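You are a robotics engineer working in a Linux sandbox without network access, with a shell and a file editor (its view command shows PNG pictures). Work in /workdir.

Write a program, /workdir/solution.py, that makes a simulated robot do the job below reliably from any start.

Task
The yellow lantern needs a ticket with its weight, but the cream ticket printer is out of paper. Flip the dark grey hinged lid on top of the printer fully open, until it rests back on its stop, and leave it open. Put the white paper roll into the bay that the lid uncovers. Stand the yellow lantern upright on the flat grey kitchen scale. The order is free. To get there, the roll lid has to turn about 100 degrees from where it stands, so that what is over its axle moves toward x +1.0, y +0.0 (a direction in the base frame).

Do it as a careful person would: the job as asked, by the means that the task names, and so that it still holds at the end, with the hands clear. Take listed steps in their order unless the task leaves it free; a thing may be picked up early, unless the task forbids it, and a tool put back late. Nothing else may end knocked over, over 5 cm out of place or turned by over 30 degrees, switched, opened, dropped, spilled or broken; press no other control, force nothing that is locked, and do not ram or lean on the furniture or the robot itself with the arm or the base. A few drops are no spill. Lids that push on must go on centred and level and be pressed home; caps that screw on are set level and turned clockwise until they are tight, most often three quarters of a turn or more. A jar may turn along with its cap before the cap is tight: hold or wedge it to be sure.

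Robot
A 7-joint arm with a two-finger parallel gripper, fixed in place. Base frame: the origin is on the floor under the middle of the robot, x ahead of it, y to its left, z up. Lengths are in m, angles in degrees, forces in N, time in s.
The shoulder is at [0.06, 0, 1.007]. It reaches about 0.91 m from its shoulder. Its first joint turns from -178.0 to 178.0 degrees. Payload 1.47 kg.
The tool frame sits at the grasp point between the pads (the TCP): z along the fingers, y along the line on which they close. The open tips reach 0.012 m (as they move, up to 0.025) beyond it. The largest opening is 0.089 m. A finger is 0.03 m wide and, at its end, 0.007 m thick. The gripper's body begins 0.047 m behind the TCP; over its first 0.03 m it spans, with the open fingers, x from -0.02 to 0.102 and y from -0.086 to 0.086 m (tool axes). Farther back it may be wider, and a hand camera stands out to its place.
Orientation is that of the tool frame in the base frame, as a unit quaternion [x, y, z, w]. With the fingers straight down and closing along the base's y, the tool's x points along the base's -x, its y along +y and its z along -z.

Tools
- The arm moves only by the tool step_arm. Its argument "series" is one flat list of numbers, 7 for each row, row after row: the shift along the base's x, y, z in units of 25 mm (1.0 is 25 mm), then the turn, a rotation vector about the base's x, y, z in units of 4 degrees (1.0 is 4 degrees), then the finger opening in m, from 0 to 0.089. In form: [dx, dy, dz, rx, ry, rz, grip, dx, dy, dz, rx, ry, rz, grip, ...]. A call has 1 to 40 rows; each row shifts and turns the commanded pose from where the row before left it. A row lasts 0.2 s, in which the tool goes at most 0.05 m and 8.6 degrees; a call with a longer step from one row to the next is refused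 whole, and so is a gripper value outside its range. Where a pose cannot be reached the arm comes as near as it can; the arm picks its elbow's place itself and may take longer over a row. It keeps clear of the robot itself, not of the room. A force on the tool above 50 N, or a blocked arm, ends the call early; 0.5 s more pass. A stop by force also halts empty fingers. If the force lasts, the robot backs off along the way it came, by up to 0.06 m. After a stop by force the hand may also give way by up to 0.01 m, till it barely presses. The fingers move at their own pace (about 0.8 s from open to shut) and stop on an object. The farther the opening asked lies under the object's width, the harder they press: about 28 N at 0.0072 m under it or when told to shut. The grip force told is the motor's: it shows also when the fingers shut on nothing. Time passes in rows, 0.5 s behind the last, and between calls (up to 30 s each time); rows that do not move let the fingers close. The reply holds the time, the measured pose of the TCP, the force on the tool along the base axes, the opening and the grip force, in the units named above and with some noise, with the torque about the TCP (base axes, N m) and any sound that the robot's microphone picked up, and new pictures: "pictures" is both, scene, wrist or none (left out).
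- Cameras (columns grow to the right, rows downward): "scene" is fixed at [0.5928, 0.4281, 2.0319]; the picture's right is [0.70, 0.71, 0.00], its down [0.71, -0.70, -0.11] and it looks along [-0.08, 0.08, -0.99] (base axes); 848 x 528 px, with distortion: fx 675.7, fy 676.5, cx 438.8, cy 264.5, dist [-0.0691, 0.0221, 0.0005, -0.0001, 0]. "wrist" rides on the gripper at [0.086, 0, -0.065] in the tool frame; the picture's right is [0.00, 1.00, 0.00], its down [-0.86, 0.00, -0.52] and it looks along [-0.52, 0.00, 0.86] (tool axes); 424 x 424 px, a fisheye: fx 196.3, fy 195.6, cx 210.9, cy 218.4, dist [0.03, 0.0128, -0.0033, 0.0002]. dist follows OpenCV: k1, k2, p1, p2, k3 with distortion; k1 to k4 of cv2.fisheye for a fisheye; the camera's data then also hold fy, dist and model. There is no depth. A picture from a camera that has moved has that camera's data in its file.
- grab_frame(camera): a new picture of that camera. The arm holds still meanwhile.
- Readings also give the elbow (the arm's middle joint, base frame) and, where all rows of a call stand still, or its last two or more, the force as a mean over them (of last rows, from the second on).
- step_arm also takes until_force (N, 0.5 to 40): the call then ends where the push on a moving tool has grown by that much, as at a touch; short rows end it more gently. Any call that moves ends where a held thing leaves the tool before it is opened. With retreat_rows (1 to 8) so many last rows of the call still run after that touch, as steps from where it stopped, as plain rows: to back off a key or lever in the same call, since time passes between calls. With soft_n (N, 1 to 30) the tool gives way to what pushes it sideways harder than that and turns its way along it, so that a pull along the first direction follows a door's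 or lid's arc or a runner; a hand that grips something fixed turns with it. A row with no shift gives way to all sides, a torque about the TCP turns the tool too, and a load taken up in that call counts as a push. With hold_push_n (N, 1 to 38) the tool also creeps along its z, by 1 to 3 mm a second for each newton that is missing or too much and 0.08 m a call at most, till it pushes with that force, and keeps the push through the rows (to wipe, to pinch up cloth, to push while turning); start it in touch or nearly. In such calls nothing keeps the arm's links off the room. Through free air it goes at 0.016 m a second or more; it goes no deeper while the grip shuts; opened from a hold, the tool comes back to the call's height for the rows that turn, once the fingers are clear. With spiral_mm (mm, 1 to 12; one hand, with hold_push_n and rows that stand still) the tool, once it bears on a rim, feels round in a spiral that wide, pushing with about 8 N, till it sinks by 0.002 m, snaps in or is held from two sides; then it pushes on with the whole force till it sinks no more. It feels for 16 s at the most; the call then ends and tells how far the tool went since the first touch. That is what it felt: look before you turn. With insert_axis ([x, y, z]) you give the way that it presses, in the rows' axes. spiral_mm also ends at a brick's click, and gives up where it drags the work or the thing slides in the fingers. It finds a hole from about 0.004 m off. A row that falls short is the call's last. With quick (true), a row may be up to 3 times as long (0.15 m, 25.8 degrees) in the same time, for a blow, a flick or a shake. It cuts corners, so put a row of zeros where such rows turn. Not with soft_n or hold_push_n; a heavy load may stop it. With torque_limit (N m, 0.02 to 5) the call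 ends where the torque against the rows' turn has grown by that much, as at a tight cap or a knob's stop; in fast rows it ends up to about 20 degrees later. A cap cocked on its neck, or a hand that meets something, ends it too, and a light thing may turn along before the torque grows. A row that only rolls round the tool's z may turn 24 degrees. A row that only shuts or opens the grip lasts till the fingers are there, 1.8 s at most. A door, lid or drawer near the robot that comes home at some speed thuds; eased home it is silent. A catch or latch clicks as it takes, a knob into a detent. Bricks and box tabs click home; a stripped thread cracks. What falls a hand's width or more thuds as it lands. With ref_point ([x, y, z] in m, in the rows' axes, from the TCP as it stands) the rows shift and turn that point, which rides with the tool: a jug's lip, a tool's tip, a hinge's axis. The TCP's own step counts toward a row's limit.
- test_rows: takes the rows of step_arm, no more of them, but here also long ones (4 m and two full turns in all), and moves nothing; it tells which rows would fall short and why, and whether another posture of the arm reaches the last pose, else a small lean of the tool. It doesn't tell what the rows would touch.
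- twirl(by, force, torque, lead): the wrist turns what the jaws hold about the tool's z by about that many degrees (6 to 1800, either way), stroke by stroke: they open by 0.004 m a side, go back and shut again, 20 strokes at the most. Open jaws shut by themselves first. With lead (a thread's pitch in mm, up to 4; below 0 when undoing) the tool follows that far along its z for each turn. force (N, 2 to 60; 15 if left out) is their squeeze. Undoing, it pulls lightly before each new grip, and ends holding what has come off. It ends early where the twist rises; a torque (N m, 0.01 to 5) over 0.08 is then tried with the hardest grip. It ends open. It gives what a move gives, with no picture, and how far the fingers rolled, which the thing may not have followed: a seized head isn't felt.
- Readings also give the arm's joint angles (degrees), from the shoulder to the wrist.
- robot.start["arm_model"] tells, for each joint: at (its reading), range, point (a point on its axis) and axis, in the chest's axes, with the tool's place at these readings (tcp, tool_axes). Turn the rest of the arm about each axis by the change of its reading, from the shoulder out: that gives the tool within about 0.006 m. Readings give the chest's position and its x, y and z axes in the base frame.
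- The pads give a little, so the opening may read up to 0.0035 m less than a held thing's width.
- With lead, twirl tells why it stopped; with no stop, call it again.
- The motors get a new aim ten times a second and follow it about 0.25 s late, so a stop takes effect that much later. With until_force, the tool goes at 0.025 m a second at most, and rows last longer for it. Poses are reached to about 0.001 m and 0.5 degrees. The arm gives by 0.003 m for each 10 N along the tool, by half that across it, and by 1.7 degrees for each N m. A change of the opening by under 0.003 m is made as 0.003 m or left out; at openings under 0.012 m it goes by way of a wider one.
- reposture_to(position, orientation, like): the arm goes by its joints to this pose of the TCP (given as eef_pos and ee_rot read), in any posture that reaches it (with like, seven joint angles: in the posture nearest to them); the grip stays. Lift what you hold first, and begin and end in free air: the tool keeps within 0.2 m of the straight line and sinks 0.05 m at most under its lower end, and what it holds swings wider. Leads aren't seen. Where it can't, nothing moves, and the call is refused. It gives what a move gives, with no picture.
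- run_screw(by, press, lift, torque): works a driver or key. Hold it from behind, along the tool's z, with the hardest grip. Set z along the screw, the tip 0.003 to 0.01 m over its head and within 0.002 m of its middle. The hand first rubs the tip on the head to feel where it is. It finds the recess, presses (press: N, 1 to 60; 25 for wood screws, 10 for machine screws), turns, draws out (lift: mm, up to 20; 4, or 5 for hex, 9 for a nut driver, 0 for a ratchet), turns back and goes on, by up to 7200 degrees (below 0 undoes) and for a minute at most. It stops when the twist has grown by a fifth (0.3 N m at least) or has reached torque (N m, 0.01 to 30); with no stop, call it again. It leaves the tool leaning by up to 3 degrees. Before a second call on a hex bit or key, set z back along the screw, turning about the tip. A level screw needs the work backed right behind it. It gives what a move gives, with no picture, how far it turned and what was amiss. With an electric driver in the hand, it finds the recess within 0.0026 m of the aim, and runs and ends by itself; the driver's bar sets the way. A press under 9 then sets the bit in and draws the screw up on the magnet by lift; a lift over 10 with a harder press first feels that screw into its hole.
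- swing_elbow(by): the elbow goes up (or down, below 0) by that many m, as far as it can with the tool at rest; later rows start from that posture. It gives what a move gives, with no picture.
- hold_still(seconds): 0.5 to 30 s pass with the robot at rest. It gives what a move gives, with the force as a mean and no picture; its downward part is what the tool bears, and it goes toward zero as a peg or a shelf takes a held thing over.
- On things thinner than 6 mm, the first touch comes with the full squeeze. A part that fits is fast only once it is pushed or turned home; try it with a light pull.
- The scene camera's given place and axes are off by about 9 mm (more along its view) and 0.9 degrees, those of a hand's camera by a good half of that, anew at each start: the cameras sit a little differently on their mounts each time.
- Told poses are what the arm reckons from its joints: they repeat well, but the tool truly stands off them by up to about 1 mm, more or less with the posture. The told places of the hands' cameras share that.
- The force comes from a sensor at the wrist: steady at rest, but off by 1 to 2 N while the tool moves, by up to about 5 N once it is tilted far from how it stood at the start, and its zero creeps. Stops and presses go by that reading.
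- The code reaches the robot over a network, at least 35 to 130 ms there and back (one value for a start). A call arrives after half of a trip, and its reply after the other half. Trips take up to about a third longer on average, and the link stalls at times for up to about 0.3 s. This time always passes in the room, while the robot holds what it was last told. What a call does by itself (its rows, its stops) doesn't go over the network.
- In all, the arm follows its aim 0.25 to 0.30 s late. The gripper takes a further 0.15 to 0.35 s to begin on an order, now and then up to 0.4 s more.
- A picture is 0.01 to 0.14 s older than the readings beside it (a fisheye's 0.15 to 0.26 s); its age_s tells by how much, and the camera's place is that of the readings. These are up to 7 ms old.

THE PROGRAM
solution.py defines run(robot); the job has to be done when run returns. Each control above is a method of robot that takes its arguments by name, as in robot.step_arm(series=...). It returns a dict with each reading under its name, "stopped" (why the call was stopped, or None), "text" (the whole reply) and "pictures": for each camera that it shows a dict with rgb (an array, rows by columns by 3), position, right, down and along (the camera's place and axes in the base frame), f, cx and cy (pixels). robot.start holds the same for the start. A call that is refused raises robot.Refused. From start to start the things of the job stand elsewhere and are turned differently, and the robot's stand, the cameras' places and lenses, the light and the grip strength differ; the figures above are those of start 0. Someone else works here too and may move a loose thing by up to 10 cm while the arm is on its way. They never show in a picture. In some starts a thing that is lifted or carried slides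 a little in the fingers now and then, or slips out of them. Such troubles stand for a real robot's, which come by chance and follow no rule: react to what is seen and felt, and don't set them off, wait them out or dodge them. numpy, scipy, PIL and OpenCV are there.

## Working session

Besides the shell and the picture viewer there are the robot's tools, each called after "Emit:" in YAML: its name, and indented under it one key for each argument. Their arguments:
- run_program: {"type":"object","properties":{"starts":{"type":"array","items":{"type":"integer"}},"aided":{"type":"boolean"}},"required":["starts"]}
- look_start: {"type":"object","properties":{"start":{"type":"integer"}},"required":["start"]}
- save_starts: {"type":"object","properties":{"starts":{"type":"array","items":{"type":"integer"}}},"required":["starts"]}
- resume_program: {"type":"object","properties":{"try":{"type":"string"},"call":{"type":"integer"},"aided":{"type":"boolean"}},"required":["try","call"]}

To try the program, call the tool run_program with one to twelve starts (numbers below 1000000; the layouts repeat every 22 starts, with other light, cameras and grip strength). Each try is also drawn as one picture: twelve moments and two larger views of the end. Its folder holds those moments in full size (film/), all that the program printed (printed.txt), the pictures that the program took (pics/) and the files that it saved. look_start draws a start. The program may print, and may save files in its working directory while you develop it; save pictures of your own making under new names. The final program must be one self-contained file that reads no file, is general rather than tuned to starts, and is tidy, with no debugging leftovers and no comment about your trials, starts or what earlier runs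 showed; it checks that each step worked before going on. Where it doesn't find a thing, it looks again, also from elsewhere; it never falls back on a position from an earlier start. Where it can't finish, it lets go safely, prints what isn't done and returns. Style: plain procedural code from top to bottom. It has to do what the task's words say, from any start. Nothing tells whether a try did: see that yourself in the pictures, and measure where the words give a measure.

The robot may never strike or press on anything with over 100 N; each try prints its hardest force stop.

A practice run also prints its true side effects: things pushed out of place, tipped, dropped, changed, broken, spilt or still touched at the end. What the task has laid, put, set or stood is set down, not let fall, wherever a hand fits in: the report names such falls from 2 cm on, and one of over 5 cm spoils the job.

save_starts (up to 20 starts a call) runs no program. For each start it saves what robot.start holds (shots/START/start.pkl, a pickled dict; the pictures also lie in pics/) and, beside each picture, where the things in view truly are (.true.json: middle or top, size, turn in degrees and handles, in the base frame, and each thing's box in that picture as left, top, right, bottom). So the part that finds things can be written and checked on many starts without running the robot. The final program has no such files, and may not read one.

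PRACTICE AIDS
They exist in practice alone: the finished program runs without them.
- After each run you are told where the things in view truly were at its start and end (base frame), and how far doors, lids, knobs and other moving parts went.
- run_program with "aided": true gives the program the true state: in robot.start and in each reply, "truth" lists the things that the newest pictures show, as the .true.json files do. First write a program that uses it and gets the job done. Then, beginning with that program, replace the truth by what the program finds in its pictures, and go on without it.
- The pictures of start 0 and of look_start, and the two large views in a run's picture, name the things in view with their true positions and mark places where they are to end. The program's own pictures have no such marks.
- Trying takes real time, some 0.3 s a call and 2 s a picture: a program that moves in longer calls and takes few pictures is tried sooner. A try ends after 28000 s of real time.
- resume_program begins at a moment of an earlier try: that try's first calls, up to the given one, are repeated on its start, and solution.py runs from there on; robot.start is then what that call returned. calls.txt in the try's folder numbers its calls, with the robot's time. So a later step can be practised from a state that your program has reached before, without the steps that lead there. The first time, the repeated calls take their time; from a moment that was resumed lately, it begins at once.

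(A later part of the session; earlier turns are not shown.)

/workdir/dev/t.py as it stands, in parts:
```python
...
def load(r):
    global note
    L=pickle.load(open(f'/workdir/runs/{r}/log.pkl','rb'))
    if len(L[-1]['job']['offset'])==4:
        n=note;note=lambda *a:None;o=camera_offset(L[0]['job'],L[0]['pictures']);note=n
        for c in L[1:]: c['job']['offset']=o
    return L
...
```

View /workdir/dev/sheets/last_227.png

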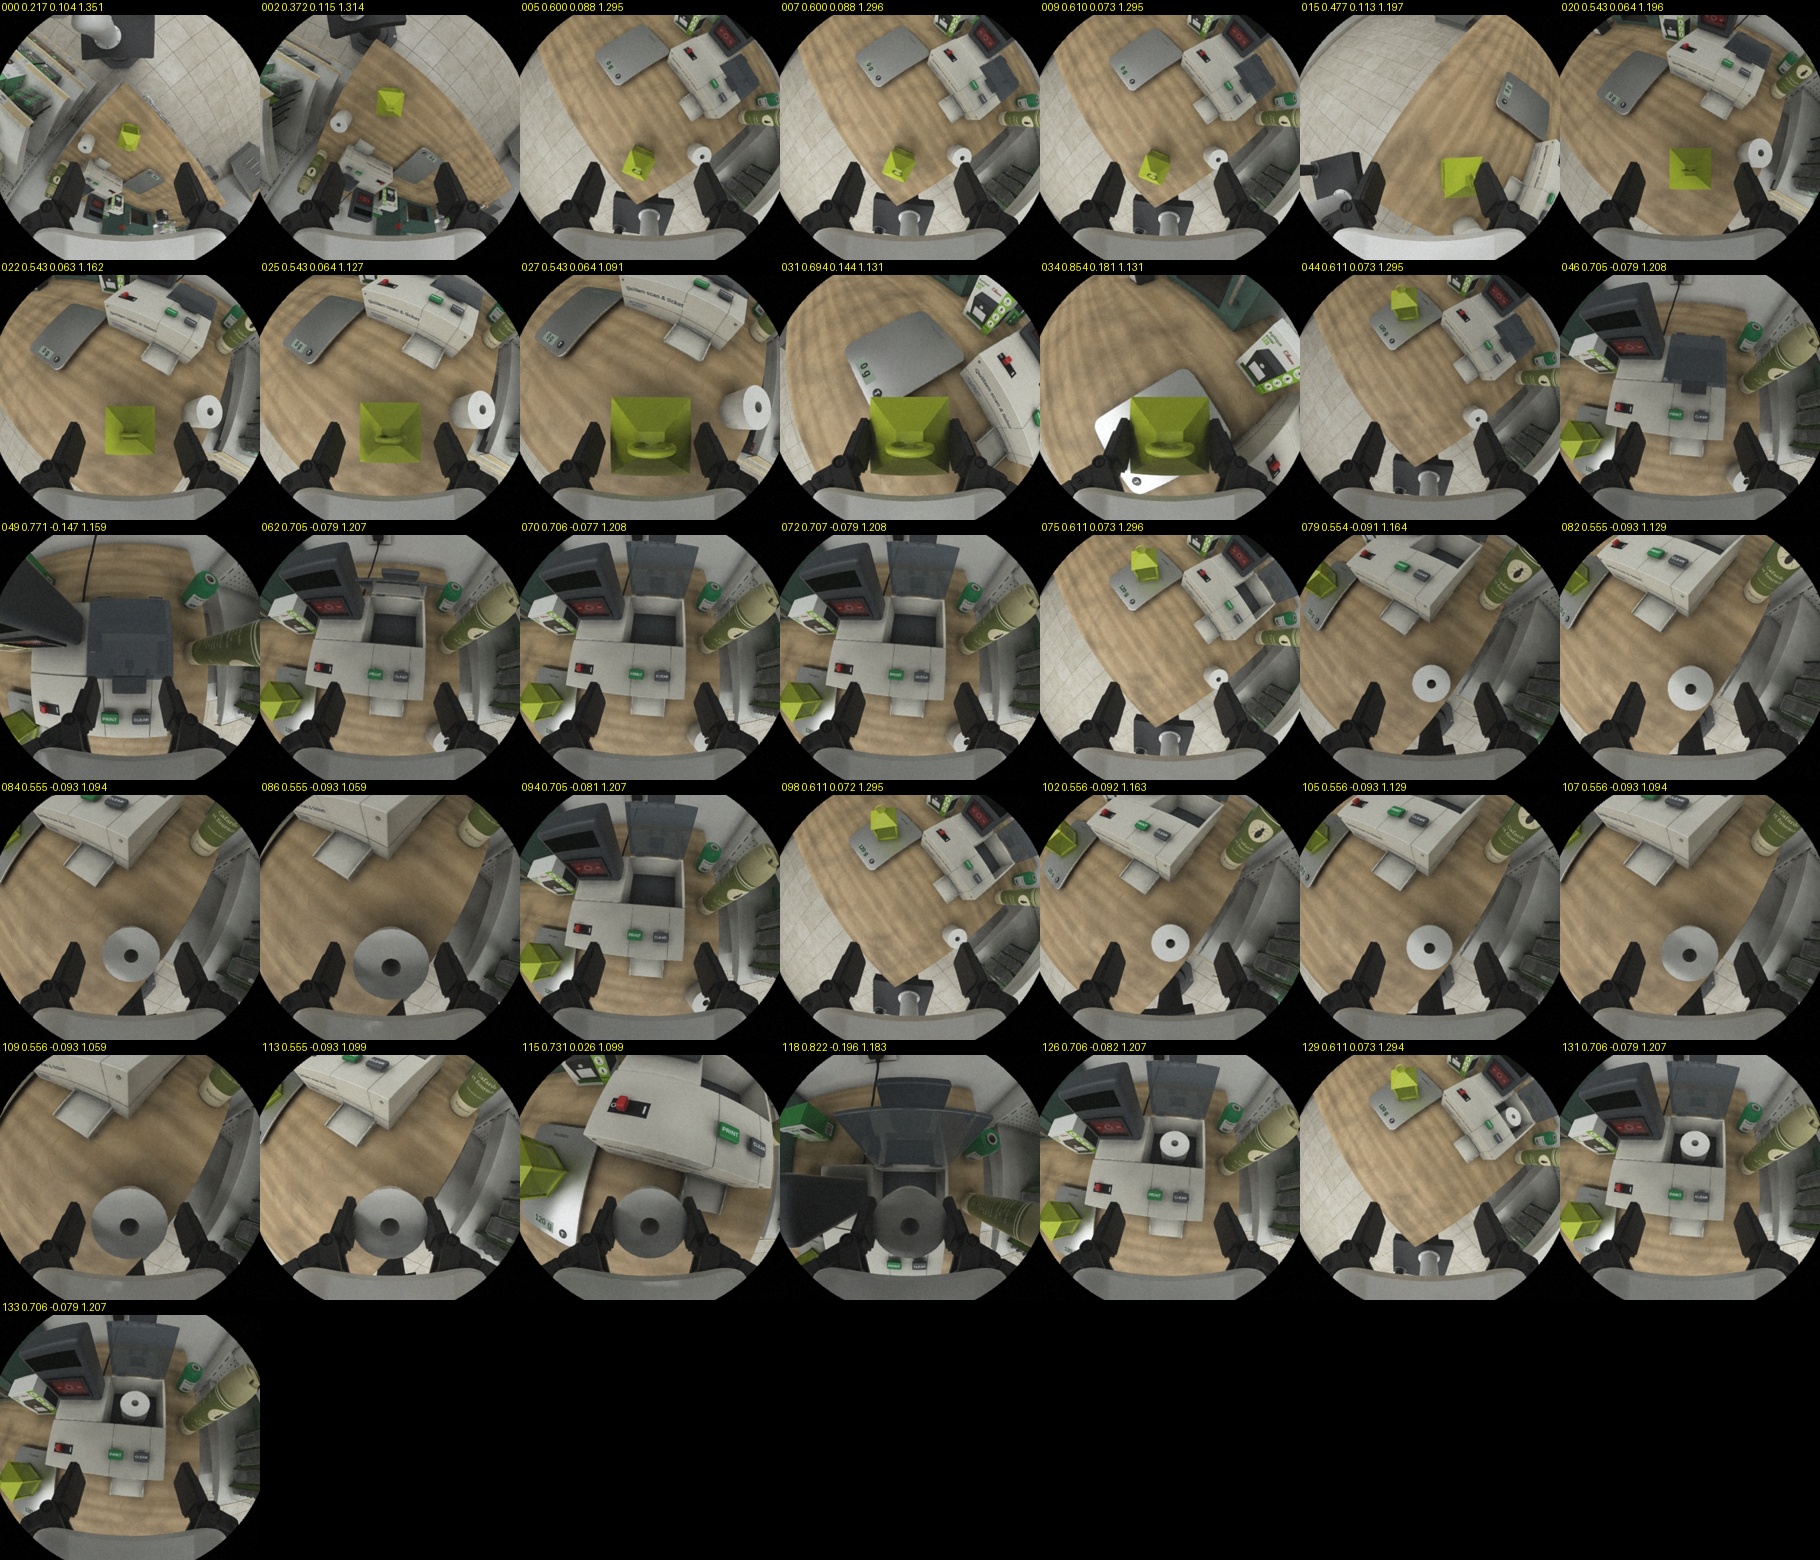

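View /workdir/dev/sheets/last_221.png

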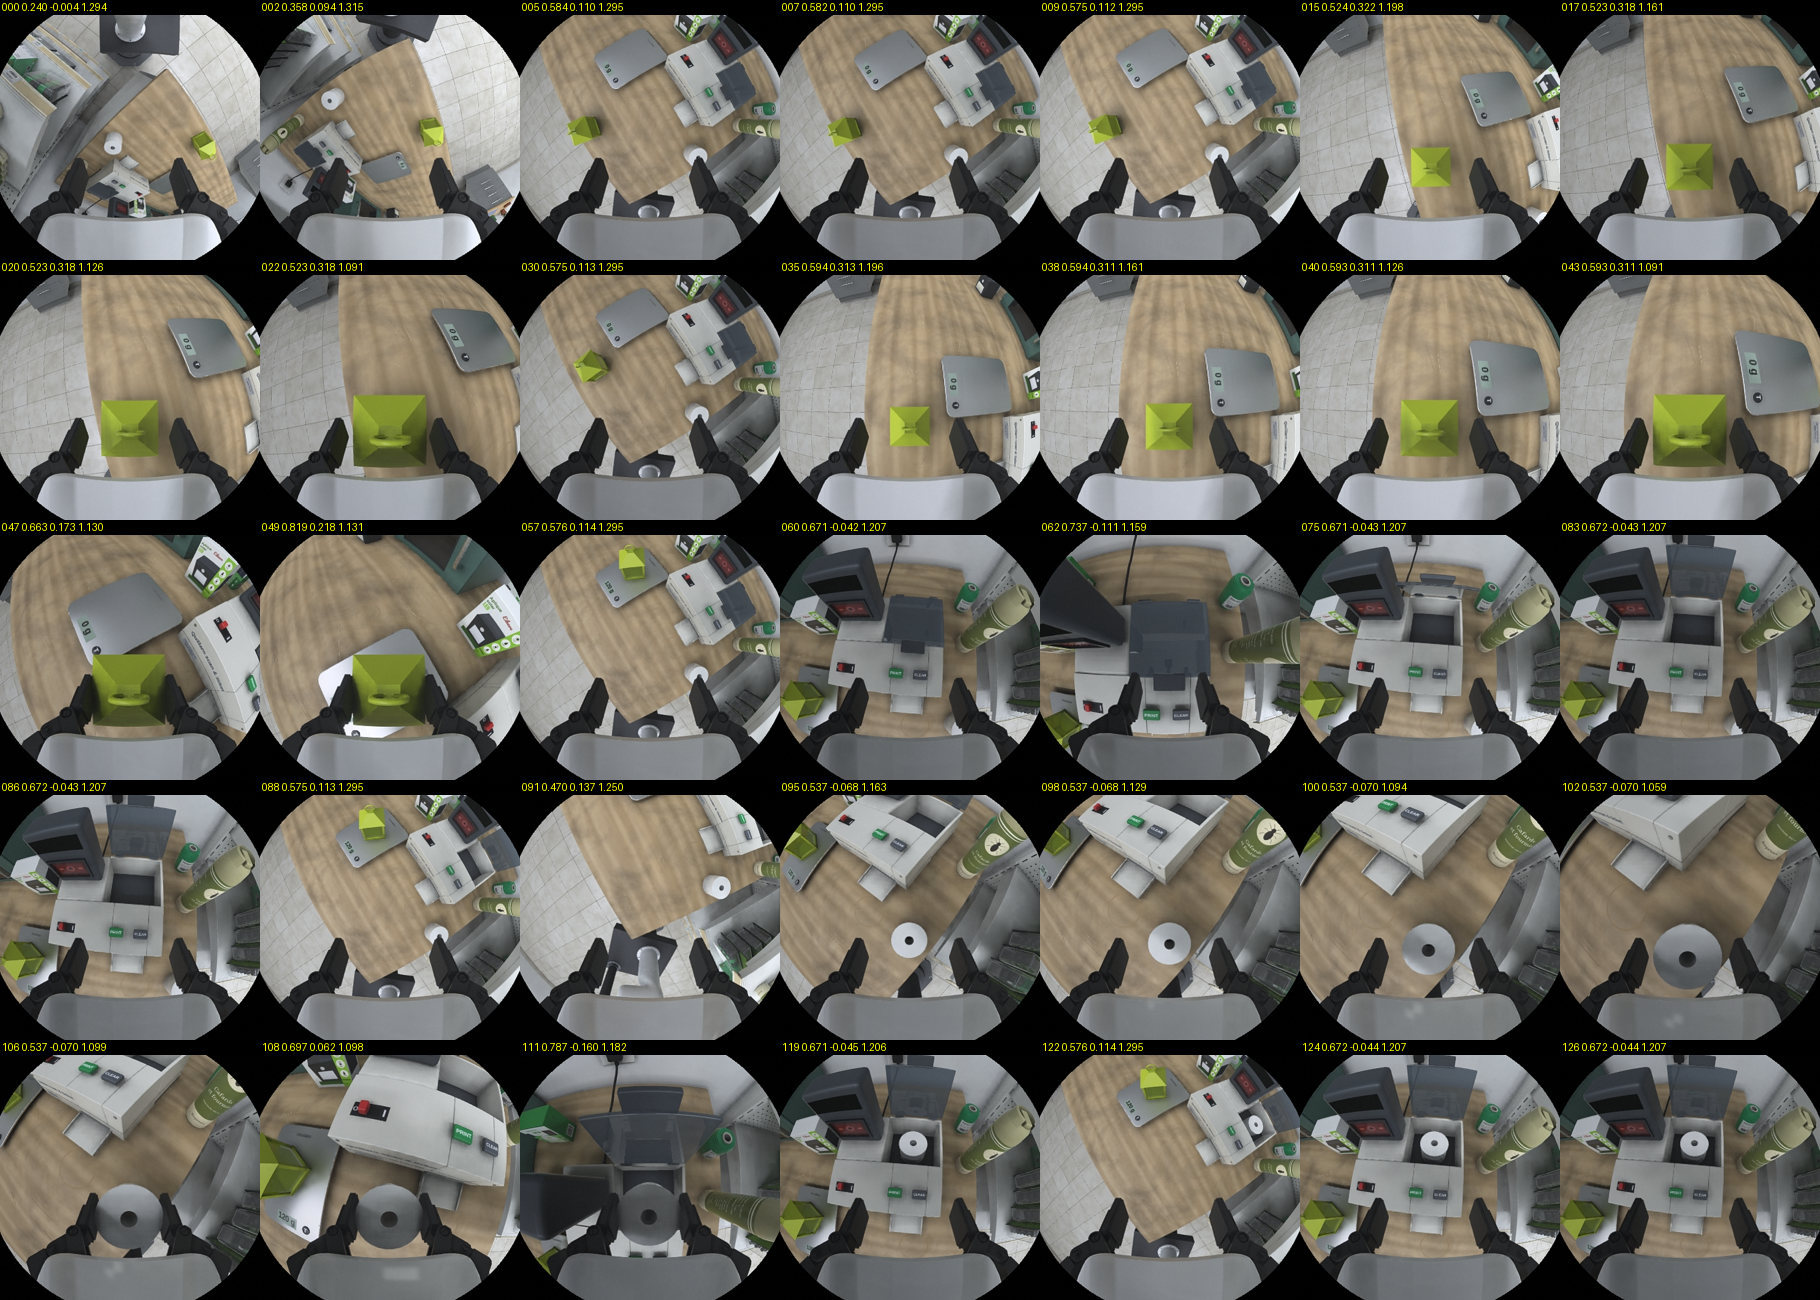

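View /workdir/dev/sheets/last_229.png

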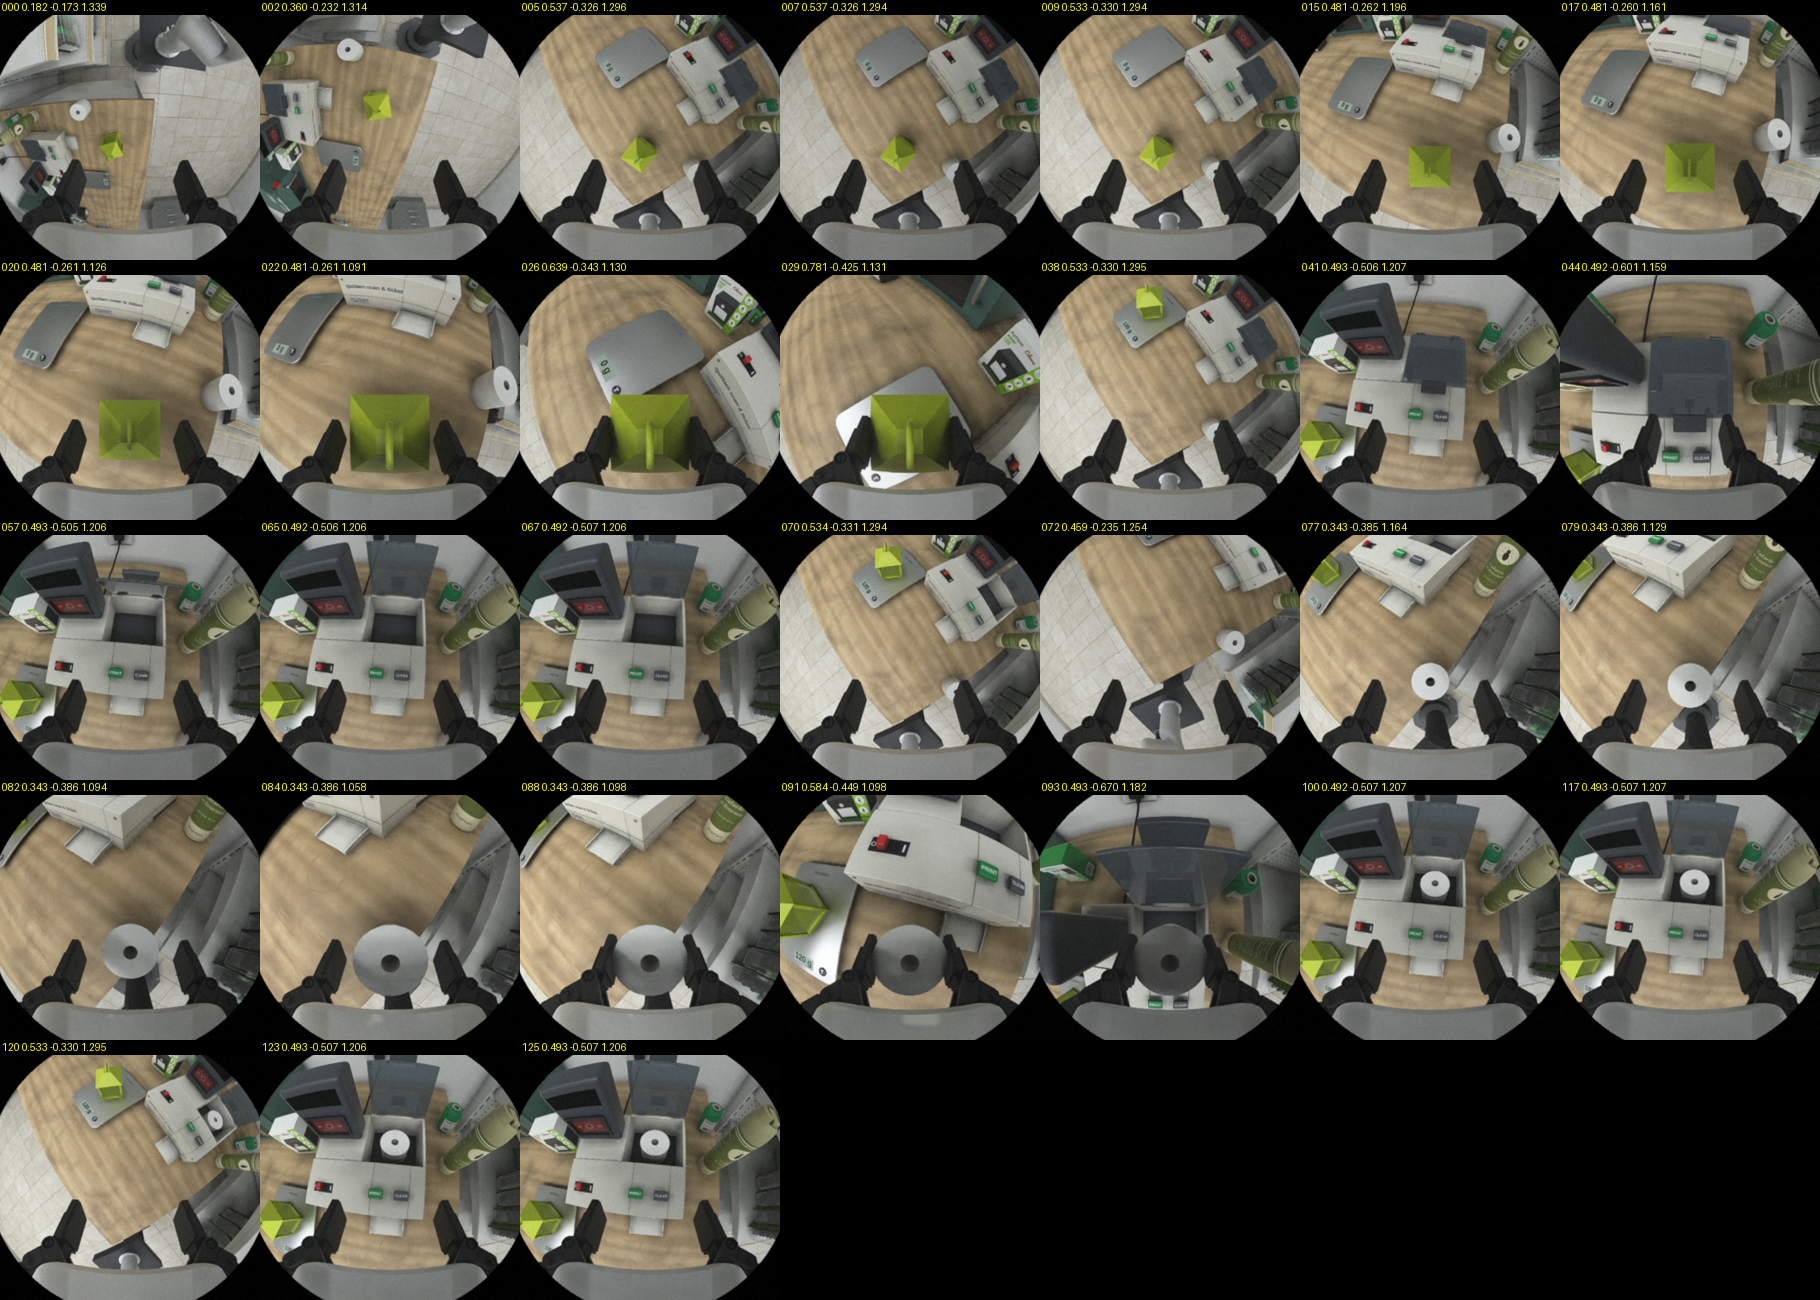

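View /workdir/dev/sheets/last_231.png

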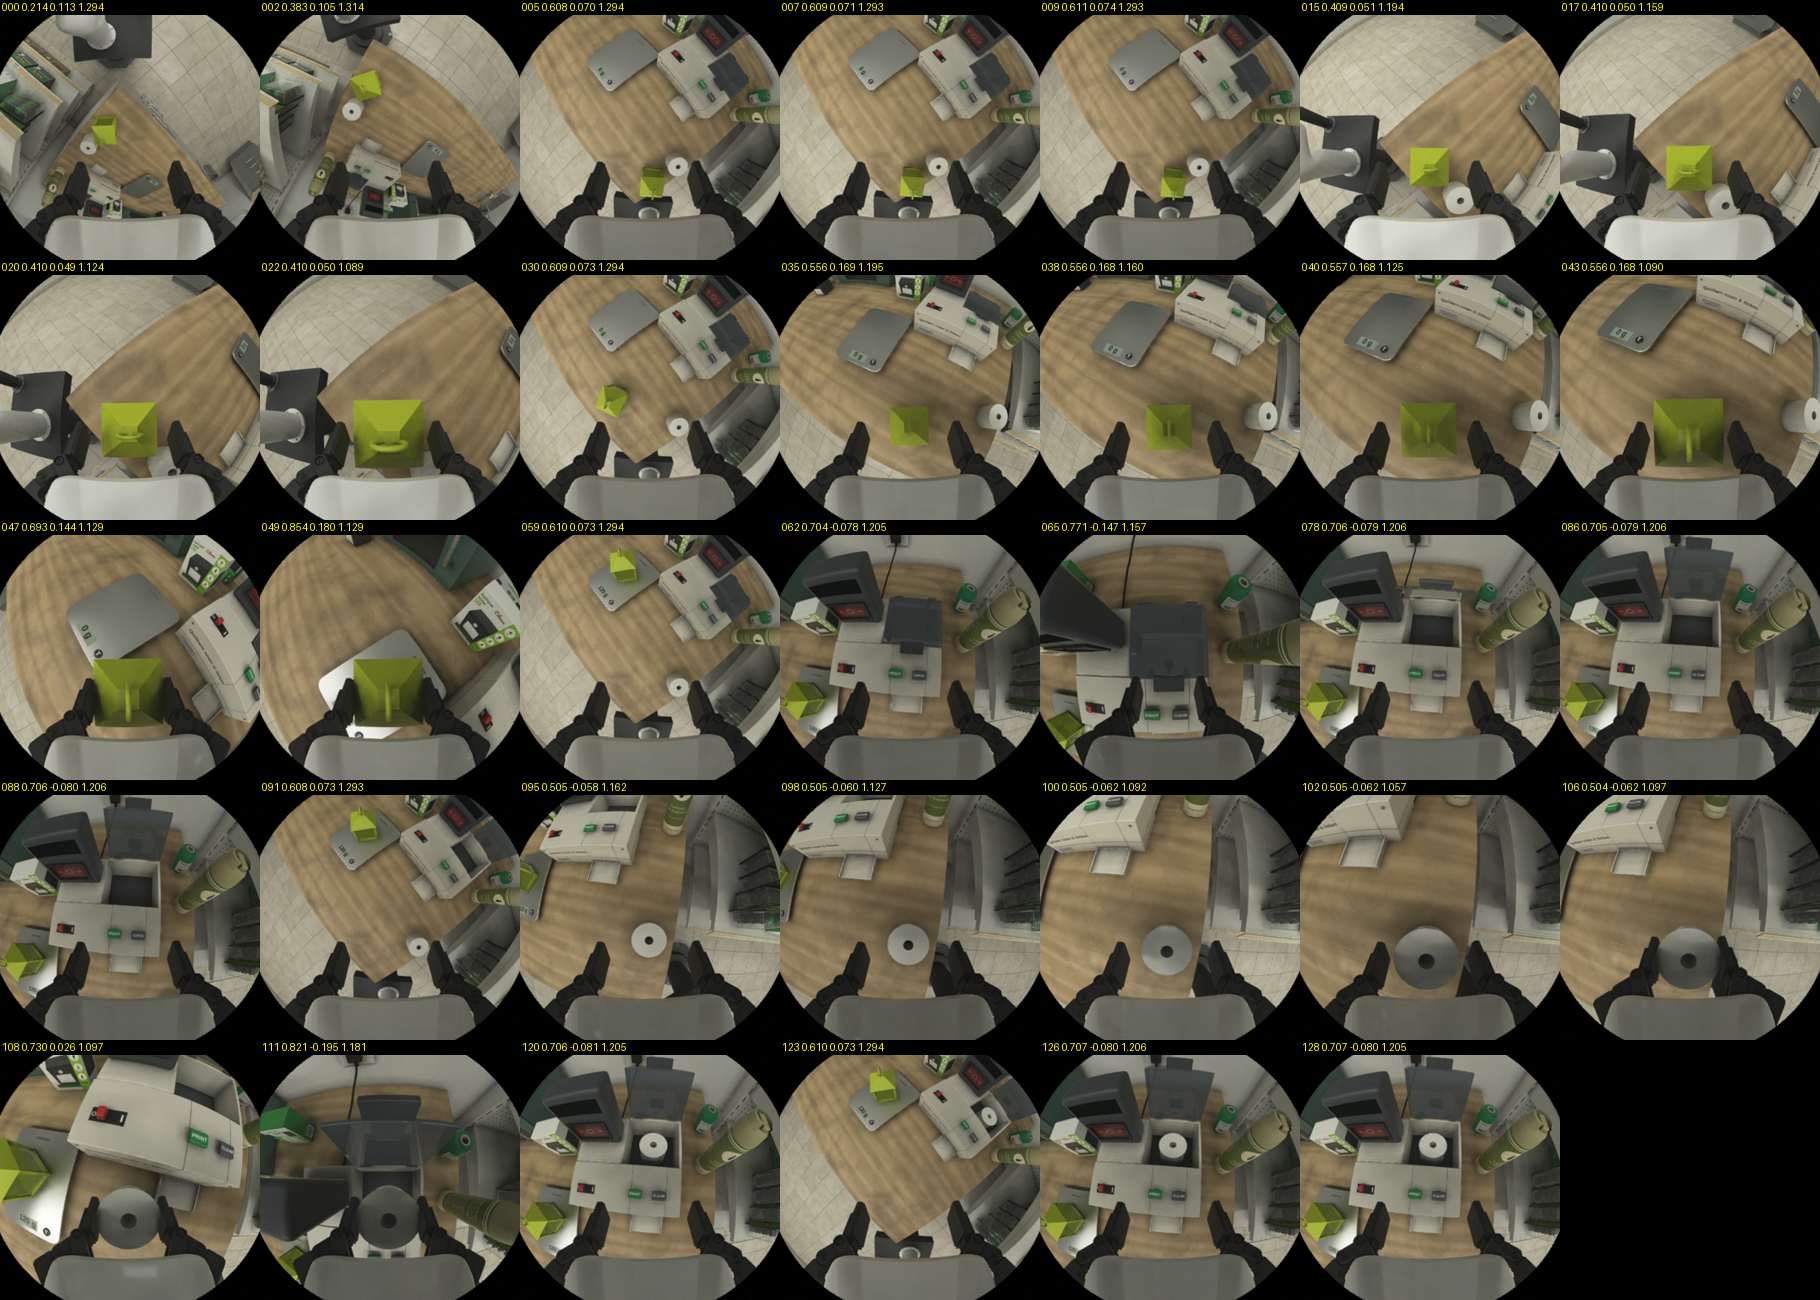

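```bash
cd /workdir && sed -n 850,1246p solution.py
```

```text
            return view
    return None


# ---------------------------------------------------------------- picking and placing

def pick_up(job, thing, sight, grasps, width, others):
    """Goes down to the thing in stages, finding it anew at each, and grips it. Gives it as last seen, or None."""
    stage = 0
    for _ in range(14):
        if stage == 0:
            follow(job, [at_height(job["pose"], max(job["pose"][2], thing[2] + 0.17))])
            grasp = best_grasp(job, grasps(thing), others)
            if grasp is None or not travel(job, raised(grasp, STAGES[0]), COUNTER_Z + 0.18):
                return None
        else:
            grasp = min(grasps(thing), key=lambda new: abs(wrap(new[0][3] - grasp[3])) + abs(new[0][4] - grasp[4]))[0]
            if not follow(job, [at_height(grasp, job["pose"][2]), raised(grasp, STAGES[stage])], until_force=5.0):
                return None
        seen = sight(look(job), thing)
        last = stage == len(STAGES) - 1
        if seen is None and not last:
            return None
        moved = 0.0 if seen is None else np.linalg.norm(seen[:2] - thing[:2])
        if moved > (0.005 if last else 0.015):
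            thing, stage = seen, 0
        elif not last:
            thing, stage = seen, stage + 1
        else:
            set_grip(job, width - 0.012)
            return thing if holds(job, width) else None
    return None


def let_go(job, opening, back=0.0):
    """Opens the fingers and takes the hand off, first back along them and then up."""
    set_grip(job, opening)
    away = backed(job["pose"], back)
    follow(job, [away, at_height(away, max(away[2], COUNTER_Z + 0.16))], until_force=8.0)


def give_up_hold(job):
    """Sets down what the hand may still hold and takes the hand off."""
    if holds(job, ROLL_WIDTH) or holds(job, LANTERN_WIDTH):
        touch_down(job, COUNTER_Z + 0.025)
    in_bay = job["printer"] is not None and ground_under(job, job["pose"]) == COUNTER_Z + BAY[2]
    let_go(job, min(WIDE_OPEN, job["width"] + (0.007 if in_bay else 0.02)))


def way_to_free_place(job, others):
    """A way to the free middle of the counter for a thing that was gripped lying."""
    place = to_base(job["room"], FREE_PLACE)
    return low_path(job, pose_at(place, bearing(job, place) + 40.0, job["pose"][4]), ROLL_GRASP_Z, ROLL_LOAD, others)


def may_try(job, step):
    """Uses up one of the tries that are left for a step. False if there is none."""
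    job["tries"][step] -= 1
    return job["tries"][step] >= 0


# ---------------------------------------------------------------- the lantern

def lean_toward(lantern, heading):
    up = lantern_axes(lantern)[:, 2] @ turn("z", heading)
    return np.degrees(np.arctan2(up[0], up[2]))


def lantern_grasps(lantern):
    """Grasps across the eaves from which the lantern can be stood upright."""
    axes, grasps = lantern_axes(lantern), []
    for normal in (axes[:, 0], axes[:, 1], -axes[:, 0], -axes[:, 1]):
        heading = np.degrees(np.arctan2(normal[0], -normal[1]))
        for standing_tilt in (43.0, 54.0, 65.0):
            tilt = standing_tilt - lean_toward(lantern, heading)
            if abs(normal[2]) < 0.35 and -32.0 < tilt < 66.0:
                pose = pose_at(lantern[:3] + EAVES_Z * axes[:, 2], heading, tilt, EAVES_SPOT)
                grasps.append((pose, ((standing_tilt - 43.0) / 15.0) ** 2 + (normal[2] / 0.1) ** 2))
    return grasps


def study_lantern(job, middle):
    """Finds how the lantern leans or lies, from three sides."""
    blobs = []
    for side in (-75.0, 180.0, 75.0):
        aside = turn("z", side) @ [0.09, 0.0, 0.0] - [0.04, 0.0, 0.0]
        point = to_base(np.r_[middle[:2], COUNTER_Z + 0.21, bearing(job, middle)], aside)
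        travel(job, viewpoint(job, point, 38.0), point[2])
        near = [blob for blob in yellow_blobs(job, look(job)) if np.linalg.norm(blob["middle"] - middle) < 0.08]
        blobs += sorted(near, key=lambda blob: np.linalg.norm(blob["middle"] - middle))[:1]
    if len(blobs) < 2:
        return None
    middle = np.mean([blob["middle"] for blob in blobs], axis=0)
    fits = [fit_lantern(blobs, lantern_near(middle, yaw, lean), np.array([0.05, 0.05, 0.02, 40.0, 25.0, 8.0]))
            for yaw in range(0, 360, 30) for lean in (10.0, 85.0)]
    lantern, miss = min(fits, key=lambda fit: fit[1])
    return lantern if miss < 0.005 else None


def locate_lantern(job, view):
    if job["scale"] is None or not still_there(view, [scale_corners()], job["scale"], GREYER):
        update_scale(job, view)
    job["roll"] = roll_anywhere(job, view)
    lantern = find_lantern(job, view)
    if lantern is not None:
        grounds = {ground_under(job, corner) for corner in lantern_corners(lantern)[:8]} - {None}
        if len(grounds) == 1:
            return lantern
    for blob in yellow_blobs(job, view):
        lantern = study_lantern(job, blob["middle"])
        if lantern is not None:
            return lantern
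    return None


def is_on_pan(job, lantern):
    x, y, z = to_local(job["scale"], lantern[:3]) - PAN
    return is_upright(lantern) and max(abs(x), abs(y)) < 0.025 and abs(z) < 0.008


def put_on_scale(job, tilt, others):
    """Carries the held lantern to the scale and sets it down with the tool at this tilt."""
    doubted = None
    for _ in range(4):
        pan = to_base(job["scale"], PAN)
        before = pose_at(pan - turn("z", bearing(job, pan)) @ [0.17, 0.0, 0.0], bearing(job, pan), tilt)
        if not carry(job, low_path(job, before, EAVES_Z + 0.005, (0.04, 0.068), others), LANTERN_WIDTH):
            return False
        if update_scale(job, look(job)) is None:
            continue
        pan = to_base(job["scale"], PAN)
        goal = pose_at(pan + [0.0, 0.0, EAVES_Z], bearing(job, pan), tilt, EAVES_SPOT)
        if not carry(job, [at_height(goal, max(job["pose"][2], goal[2] + 0.022)), raised(goal, 0.022)], LANTERN_WIDTH):
            return False
        confirmed = doubted is not None and np.linalg.norm(pan - doubted) < 0.008
        if confirmed or still_there(look(job), [scale_corners()], job["scale"], GREYER):
            if not touch_down(job, goal[2] - 0.008) or not holds(job, LANTERN_WIDTH):
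                return False
            let_go(job, WIDE_OPEN, back=0.1)
            return True
        doubted = pan
    return False


def fetch_lantern(job, lantern, others):
    """Picks the lantern up and stands it on the scale, or only brings it nearer if it lies too far off for that."""
    lantern = pick_up(job, lantern, lambda view, last: find_lantern(job, view, last),
                      lantern_grasps, LANTERN_WIDTH, others)
    if lantern is None:
        return False
    standing_tilt = job["pose"][4] + lean_toward(lantern, job["pose"][3])
    if standing_tilt > 67.0:
        carry(job, way_to_free_place(job, others), LANTERN_WIDTH)
        return False
    return put_on_scale(job, standing_tilt, others)


def stand_lantern(job):
    """Works until the lantern is seen to stand upright on the scale's pan. False if it does not."""
    while True:
        lantern = job["lantern"] = survey(job, lambda view: locate_lantern(job, view))
        if lantern is None or (job["scale"] is None and survey(job, lambda view: update_scale(job, view)) is None):
            return False
        if is_on_pan(job, lantern):
            return True
        if not may_try(job, "lantern"):
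            return False
        others = [] if job["roll"] is None else [(job["roll"][:3] + [0.0, 0.0, 0.025], 0.045)]
        if not fetch_lantern(job, lantern, others):
            give_up_hold(job)


# ---------------------------------------------------------------- the lid

def raise_lid(job, angle):
    """Pinches the lid's tab from both sides and swings the lid half open."""
    printer, corner = job["printer"], (-0.015, 0.0, 0.022)      # the fingers' lowest corner
    angle = 0.0 if angle < 8.0 else angle
    pinch = pose_at(to_base(printer, on_lid([-0.132, 0.0, DECK_Z + 0.003], angle)), printer[3], 35.0, corner)
    job["grip"] = TAB_WIDTH + 0.015
    if not follow(job, [raised(pinch, 0.042)]):
        return
    if angle == 0.0 and not still_there(look(job), lid_parts(0.0), printer, DARKER) and not job["tab doubted"]:
        job["tab doubted"] = True
        return
    if not follow(job, [raised(pinch, 0.009 if angle == 0.0 else 0.0)], until_force=4.0):
        return
    if angle == 0.0:
        if not touch_down(job, pinch[2] - 0.012) or job["position"][2] > pinch[2] + 0.003:
            return
        follow(job, [raised(job["pose"], 0.003)])
    set_grip(job, TAB_WIDTH - 0.009)
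    if holds(job, TAB_WIDTH):
        pivot = np.array([-0.127, 0.0, 0.095])
        spot = (to_base(printer, on_lid(pivot, angle)) - job["pose"][:3]) @ job["aim"]
        arc = [on_lid(pivot + [0.00003 * (step - angle), 0.0, 0.0], step) for step in np.linspace(angle, 56.0, 15)]
        follow(job, [pose_at(point, printer[3], 35.0, spot) for point in to_base(printer, arc[1:])])
    set_grip(job, TAB_WIDTH + 0.013)
    follow(job, [backed(job["pose"], 0.03)])


def push_lid(job, force):
    """Pushes the half-open lid back with the shut fingers. True if it was felt to come against its stop."""
    printer, tip = job["printer"], (0.015, 0.0, 0.025)

    def under_lid(angle):
        return pose_at(to_base(printer, on_lid([-0.105, 0.0, 0.087], angle)), printer[3] + 10.0, 62.0, tip)

    set_grip(job, 0.0)
    before = pose_at(to_base(printer, [-0.155, 0.0, 0.145]), printer[3] + 10.0, 62.0, tip)
    stopped = False
    if follow(job, [before] + [under_lid(angle) for angle in range(32, 93, 4)], step=0.015):
        stopped = not follow(job, [under_lid(angle) for angle in range(93, 109)], until_force=force)
    x, _, z = to_local(printer, job["position"] + job["axes"] @ tip) - HINGE
    follow(job, [backed(job["pose"], 0.06)])
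    return stopped and np.degrees(np.arctan2(z, -x)) > LID_STOP - 5.0


def open_lid(job):
    """Works until the lid is seen to lie back on its stop. False if it does not."""
    force = 3.0
    while True:
        view = face_printer(job)
        if view is None:
            return False
        angle = lid_angle(view, job["printer"])
        if angle is not None and angle > LID_STOP - (5.0 if job["stop felt"] else 1.5):
            return True
        if not may_try(job, "lid"):
            return False
        if angle is not None and angle < 38.0:
            raise_lid(job, angle)
        else:
            job["stop felt"] = push_lid(job, force)
            force = min(force + 0.7, 5.0)


# ---------------------------------------------------------------- the roll

def roll_grasps(job, roll):
    """Grasps near the top of a standing roll; across a lying one or, failing that, by its ends."""
    if roll[4]:
        return [(pose_at(roll[:3] + [0.0, 0.0, 0.036], roll[3] + side, tilt), cost)
                for side, tilt, cost in ((0.0, 55.0, 0.0), (180.0, 55.0, 0.0), (90.0, 35.0, 1.5), (-90.0, 35.0, 1.5))]
    headings = bearing(job, roll) + np.arange(-100.0, 101.0, 10.0)
    return [(pose_at(roll[:3] + [0.0, 0.0, ROLL_GRASP_Z], heading, 35.0), 0.0) for heading in headings]


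def has_slid(job, view):
    """Whether the upright roll hangs lower in the fingers than where it was gripped."""
    gripped = job["position"] - [0.0, 0.0, ROLL_GRASP_Z]
    fits = [fit_rim(view, gripped - [0.0, 0.0, depth]) for depth in (0.0, 0.012, 0.024, 0.036)]
    foot, quality = max(fits, key=lambda fit: fit[1])
    return quality < 0.4 or foot[2] < gripped[2] - 0.012


def way_to_bay(job):
    return [pose_in(job["printer"], x, y, WAY_Z, heading, 35.0) for x, y, heading in WAY_TO_BAY]


def cross_deck(job, direction):
    """Lifts the held roll over the deck and follows its way to the bay (1) or back to the printer's front (-1)."""
    way = rest_of(job, way_to_bay(job)[::direction])
    return carry(job, [at_height(job["pose"], COUNTER_Z + WAY_Z)] + way, ROLL_WIDTH)


def bring_to_printer(job, others):
    """Lifts the gripped roll and carries it to the printer's front. False if it does not stay firmly held."""
    wary = job["tries"]["roll"] > 2
    if not carry(job, [raised(job["pose"], 0.04)], ROLL_WIDTH) or (wary and has_slid(job, look(job))):
        return False
    if not carry(job, low_path(job, way_to_bay(job)[0], ROLL_GRASP_Z, ROLL_LOAD, others), ROLL_WIDTH):
        return False
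    view = look(job)
    update_printer(job, view)
    return not (wary and has_slid(job, view))


def lower_into_bay(job):
    """Sets the held roll down on the middle of the bay's floor and lets go. False if it did not get there."""
    goal = at_height(way_to_bay(job)[-1], COUNTER_Z + BAY[2] + ROLL_GRASP_Z)
    near = at_height(goal, min(job["pose"][2], goal[2] + 0.025))
    if not carry(job, [near], ROLL_WIDTH, until_force=4.0):
        return False
    if not touch_down(job, goal[2] - 0.01) or not holds(job, ROLL_WIDTH):
        return False
    let_go(job, ROLL_WIDTH + 0.007)
    return True


def put_in_bay(job):
    """Takes the held roll over the deck and sets it down in the bay. False if that failed."""
    doubted = None
    for _ in range(3):
        if cross_deck(job, 1):
            confirmed = doubted is not None and np.linalg.norm(job["pose"][:3] - doubted) < 0.006
            doubted = job["pose"][:3]
            over_bay = confirmed or still_there(look(job), lid_parts(LID_STOP), job["printer"], DARKER)
            if over_bay and lower_into_bay(job):
                return True
        if not holds(job, ROLL_WIDTH) or not cross_deck(job, -1):
            return False
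        update_printer(job, look(job))
    return False


def stand_roll_up(job, others):
    """Takes the roll that was gripped lying to the free middle of the counter and tips it toward its end."""
    path = way_to_free_place(job, others)
    carry(job, path + [np.r_[path[-1][:4], -28.0]], ROLL_WIDTH)


def fetch_roll(job, roll, others):
    """Picks the roll up and sets it down in the bay, or only stands it up if it lies. True if it is in the bay."""
    roll = pick_up(job, roll, lambda view, last: find_roll(job, view, last, 0.12, last),
                   lambda roll: roll_grasps(job, roll), ROLL_WIDTH, others)
    if roll is None:
        return False
    if roll[4]:
        stand_roll_up(job, others)
        return False
    return (roll[2] > COUNTER_Z + 0.05 or bring_to_printer(job, others)) and put_in_bay(job)


def retake_roll(job, roll, others):
    """Grips the roll that has fallen into the bay and sets it down properly, or takes it out if it lies."""
    x, y, _ = to_local(job["printer"], roll[:3])
    above = pose_in(job["printer"], x, np.clip(y, BAY[1] - 0.004, BAY[1] + 0.004), WAY_Z, 0.0, 35.0)
    job["grip"] = ROLL_WIDTH + 0.015
    if not travel(job, above, above[2]) or not follow(job, [at_height(above, COUNTER_Z + 0.08)], until_force=4.0):
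        return False
    for opening in (ROLL_WIDTH + 0.006, ROLL_WIDTH - 0.012):
        touch_down(job, COUNTER_Z + BAY[2] + ROLL_GRASP_Z - (0.005 if roll[4] else 0.0))
        set_grip(job, opening)
    if not holds(job, ROLL_WIDTH) or not carry(job, [raised(job["pose"], 0.008)], ROLL_WIDTH):
        return False
    if not roll[4]:
        return lower_into_bay(job)
    if cross_deck(job, -1):
        stand_roll_up(job, others)
    return False


def locate_roll(job):
    """Finds the roll. One that shows in the bay, but not upright, is taken to lie in its middle."""
    view = face_printer(job)
    if view is not None:
        roll = find_roll(job, view, to_base(job["printer"], DECK_MIDDLE), 0.15)
        if roll is not None:
            return roll
        if bright_share(view, job["printer"], BAY_FLOOR) > 0.15:
            return np.r_[to_base(job["printer"], BAY), 0.0, 90.0]
    return survey(job, lambda view: roll_anywhere(job, view))


def load_roll(job):
    """Works until the roll has been set down in the bay and is seen there. False if it is not."""
    while True:
        roll = locate_roll(job)
        in_bay = roll is not None and ground_under(job, roll) == COUNTER_Z + BAY[2]
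        if in_bay and job["roll set down"]:
            return True
        if roll is None or not may_try(job, "bay" if in_bay else "roll"):
            return False
        others = [] if job["lantern"] is None else [(lantern_middle(job["lantern"]), 0.08)]
        job["roll set down"] = retake_roll(job, roll, others) if in_bay else fetch_roll(job, roll, others)
        if not job["roll set down"]:
            give_up_hold(job)


# ---------------------------------------------------------------- the job

def run(robot):
    job = {"robot": robot, "grip": WIDE_OPEN, "printer": None, "scale": None, "lantern": None, "roll": None,
           "stop felt": False, "tab doubted": False, "roll set down": False,
           "tries": {"lantern": 8, "lid": 9, "roll": 14, "bay": 3},
           "shoulder": np.array(robot.start["chest position"]) + robot.start["arm_model"]["point"][1]}
    take_readings(job, robot.start)
    aim_where_it_is(job)
    lantern_done = lid_done = roll_done = False
    try:
        if find_room(job):
            get_ready(job)
            if survey(job, lambda view: update_printer(job, view)) is not None:
                job["room"] = job["printer"]
            for _ in range(2):      # the second round only looks, unless something has come undone
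                lantern_done = stand_lantern(job)
                lid_done = open_lid(job)
                roll_done = lid_done and load_roll(job)
            go_to_main_lookout(job)
    except robot.Refused as refusal:
        print("The robot refused a move:", refusal)
        give_up_hold(job)

    for done, step in ((lantern_done, "the lantern upright on the scale"), (lid_done, "the lid fully open"),
                       (roll_done, "the roll set down in the bay")):
        print("Done:" if done else "Not done:", step)
```

```bash
cd /workdir && echo 229; sed -n 66,100p runs/023_start229/calls.txt; echo 221; sed -n 14,27p runs/023_start221/calls.txt; echo 231; sed -n 14,27p runs/023_start231/calls.txt; sed -n 515,760p solution.py | grep -n -A22 -E "^def (holds|carry|touch_down|follow|set_grip)"; ls runs/023_start229/film; python3 - <<'E'
import json
for n in ('084','088','091','093','100','117'):
    j=json.load(open(f'/workdir/runs/023_start229/pics/{n}_wrist.json')); print(n,{k:j[k] for k in j if k in('t','time','age_s','position')})
E
```

```text
229
66 122.5 s step_arm
67 124.4 s step_arm
68 125.6 s step_arm
69 126.4 s step_arm
70 132.1 s step_arm
71 132.9 s step_arm
72 138.4 s step_arm
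73 139.2 s step_arm
74 142.0 s step_arm
75 143.4 s step_arm
76 145.7 s step_arm
77 148.1 s step_arm
78 148.9 s step_arm
79 152.0 s step_arm
80 156.6 s step_arm
81 158.5 s step_arm
82 159.9 s step_arm
83 160.7 s step_arm
84 162.1 s step_arm
85 163.1 s step_arm
86 163.9 s step_arm
87 165.1 s step_arm
88 166.4 s step_arm
89 167.8 s step_arm
90 172.0 s step_arm
91 174.4 s step_arm
92 175.2 s step_arm
93 178.8 s step_arm
94 180.1 s reposture_to
95 180.9 s step_arm
96 184.7 s step_arm
97 185.5 s step_arm
98 187.1 s step_arm
99 187.9 s step_arm
100 191.4 s step_arm
221
14 24.7 s step_arm
15 27.1 s step_arm
16 27.9 s step_arm
17 30.3 s step_arm
18 31.1 s step_arm
19 32.9 s step_arm
20 35.0 s step_arm
21 36.7 s step_arm
22 38.9 s step_arm
23 41.8 s step_arm
24 42.6 s step_arm
25 44.2 s step_arm
26 44.3 s test_rows
27 47.3 s step_arm
231
14 23.9 s step_arm
15 26.3 s step_arm
16 27.1 s step_arm
17 29.4 s step_arm
18 30.3 s step_arm
19 32.0 s step_arm
20 35.5 s step_arm
21 36.9 s step_arm
22 39.2 s step_arm
23 42.4 s step_arm
24 43.3 s step_arm
25 44.5 s step_arm
26 44.6 s test_rows
27 48.0 s step_arm
90:def follow(job, poses, step=0.03, turn_step=6.0, **options):
91-    """Moves through the poses. False if the arm was stopped or did not get there."""
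92-    poses = [within_reach(job, pose) for pose in poses]
93-    rows = rows_through(job, poses, step, turn_step)
94-    for first in range(0, len(rows), 40):
95-        reply = job["robot"].step_arm(series=rows[first:first + 40].ravel().tolist(), **options)
96-        take_readings(job, reply)
97-        if reply["stopped"]:
98-            break
99-    if reply["stopped"] or np.linalg.norm(job["position"] - poses[-1][:3]) > 0.008:
100-        aim_where_it_is(job)
101-        return False
102-    job["pose"], job["aim"] = np.array(poses[-1]), tool_axes(*poses[-1][3:])
103-    return True
104-
105-
106:def set_grip(job, opening):
107-    job["grip"] = float(np.clip(opening, 0.0, WIDE_OPEN))
108-    take_readings(job, job["robot"].step_arm(series=([0.0] * 6 + [job["grip"]]) * 2))
109-
110-
111-def look(job):
112-    reply = job["robot"].step_arm(series=[0.0] * 6 + [job["grip"]], pictures="wrist")
113-    take_readings(job, reply)
114-    return wrist_view(job, reply["pictures"]["wrist"])
115-
116-
117:def holds(job, width):
118-    return job["squeeze"] > 8.0 and abs(job["width"] - width) < 0.006
119-
120-
121-def bearing(job, point):
122-    """Direction of a point as seen from the shoulder."""
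123-    return np.degrees(np.arctan2(point[1] - job["shoulder"][1], point[0] - job["shoulder"][0]))
124-
125-
126-def sweep(job, start, goal):
127-    """Poses from start to goal on a curve round the shoulder, the wrist never passing its limit."""
128-    def polar(pose):
129-        radius, angle = np.linalg.norm(pose[:2] - job["shoulder"][:2]), bearing(job, pose)
130-        return np.array([radius, angle, pose[2], wrap(pose[3] - angle), pose[4]])
131-
132-    a, b = polar(start), polar(goal)
133-    count = int(max(np.linalg.norm(goal[:3] - start[:3]) / 0.025, np.abs(b - a)[[1, 3, 4]].sum() / 6.0)) + 1
134-    poses = []
135-    for radius, angle, z, heading, tilt in np.linspace(a, b, count + 1)[1:]:
136-        x, y, _ = job["shoulder"] + turn("z", angle) @ [radius, 0.0, 0.0]
137-        poses.append(np.array([x, y, z, wrap(angle + heading), tilt]))
138-    return poses
139-
--
148:def touch_down(job, lowest):
149-    """Sinks until something bears the tool. False if nothing did down to the height lowest."""
150-    last = None
151-    for _ in range(6):
152-        if follow(job, [at_height(job["pose"], lowest)], step=0.002, until_force=3.0):
153-            return False
154-        if last is not None and last - job["position"][2] < 0.002:
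155-            return True
156-        last = job["position"][2]
157-    return True
158-
159-
160-def clearance(job, pose, others, load=(0.0, 0.0)):
161-    """Least gap of the hand, the wrist and a load (depth, radius) to the obstacles and to others (middle, radius)."""
162-    balls = np.array([[x, side * y, z, radius] for side in (-1, 1) for x, y, z, radius in (
163-        (-0.008, 0.048, 0.005, 0.009), (0.008, 0.048, 0.005, 0.009), (0.0, 0.055, -0.025, 0.015),
164-        (0.0, 0.07, -0.055, 0.018), (0.0, 0.025, -0.09, 0.04), (0.085, 0.0, -0.07, 0.025),
165-        (0.0, 0.0, -0.14, 0.045), (0.0, 0.0, -0.2, 0.045), (0.0, 0.0, -0.26, 0.05))])
166-    hand = pose[:3] + balls[:, :3] @ tool_axes(*pose[3:]).T
167-    middles = np.vstack([hand, wrist_point(job, pose), raised(pose, -load[0])[:3]])
168-    radii = np.r_[balls[:, 3], 0.06, load[1]]
169-    local = to_local(job["room"], middles)[:, None]
170-    gaps = [np.linalg.norm(local - np.clip(local, OBSTACLES[:, 0], OBSTACLES[:, 1]), axis=2).min(1) - radii]
--
217:def carry(job, poses, width, **options):
218-    """Moves through the poses with a thing of this width. False if it was lost or the way was blocked."""
219-    for _ in range(3):
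220-        if follow(job, poses, step=0.02, turn_step=5.0, **options) or not holds(job, width):
221-            return holds(job, width)
222-        if np.linalg.norm(job["force"]) > 15.0 or "until_force" in options:
223-            return False
224-        poses = rest_of(job, poses)
225-    return False
226-
227-
228-# ---------------------------------------------------------------- looking round
229-
230-def find_room(job):
231-    """Finds the printer roughly, and with it the counter and what stands round it."""
232-    reply = job["robot"].start
233-    for _ in range(3):
234-        for camera in ("scene", "wrist"):
235-            job["room"] = find_printer(make_view(reply["pictures"][camera]), [0.45, 0.0], 0.7, range(0, 360, 4))
236-            if job["room"] is not None:
237-                job["printer"] = job["room"]
238-                return True
239-        inward = turn("z", bearing(job, job["pose"])) @ [-0.03, 0.0, 0.05]
00_0s.png
01_14s.png
02_31s.png
03_44s.png
04_63s.png
05_76s.png
06_97s.png
07_110s.png
08_132s.png
09_148s.png
10_174s.png
11_191s.png
084 {'position': [0.3431, -0.3859, 1.0584], 'age_s': 0.217}
088 {'position': [0.343, -0.3858, 1.098], 'age_s': 0.203}
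091 {'position': [0.584, -0.449, 1.0977], 'age_s': 0.216}
093 {'position': [0.4935, -0.6702, 1.1822], 'age_s': 0.199}
100 {'position': [0.4917, -0.5068, 1.207], 'age_s': 0.211}
117 {'position': [0.4928, -0.5066, 1.2069], 'age_s': 0.218}
```

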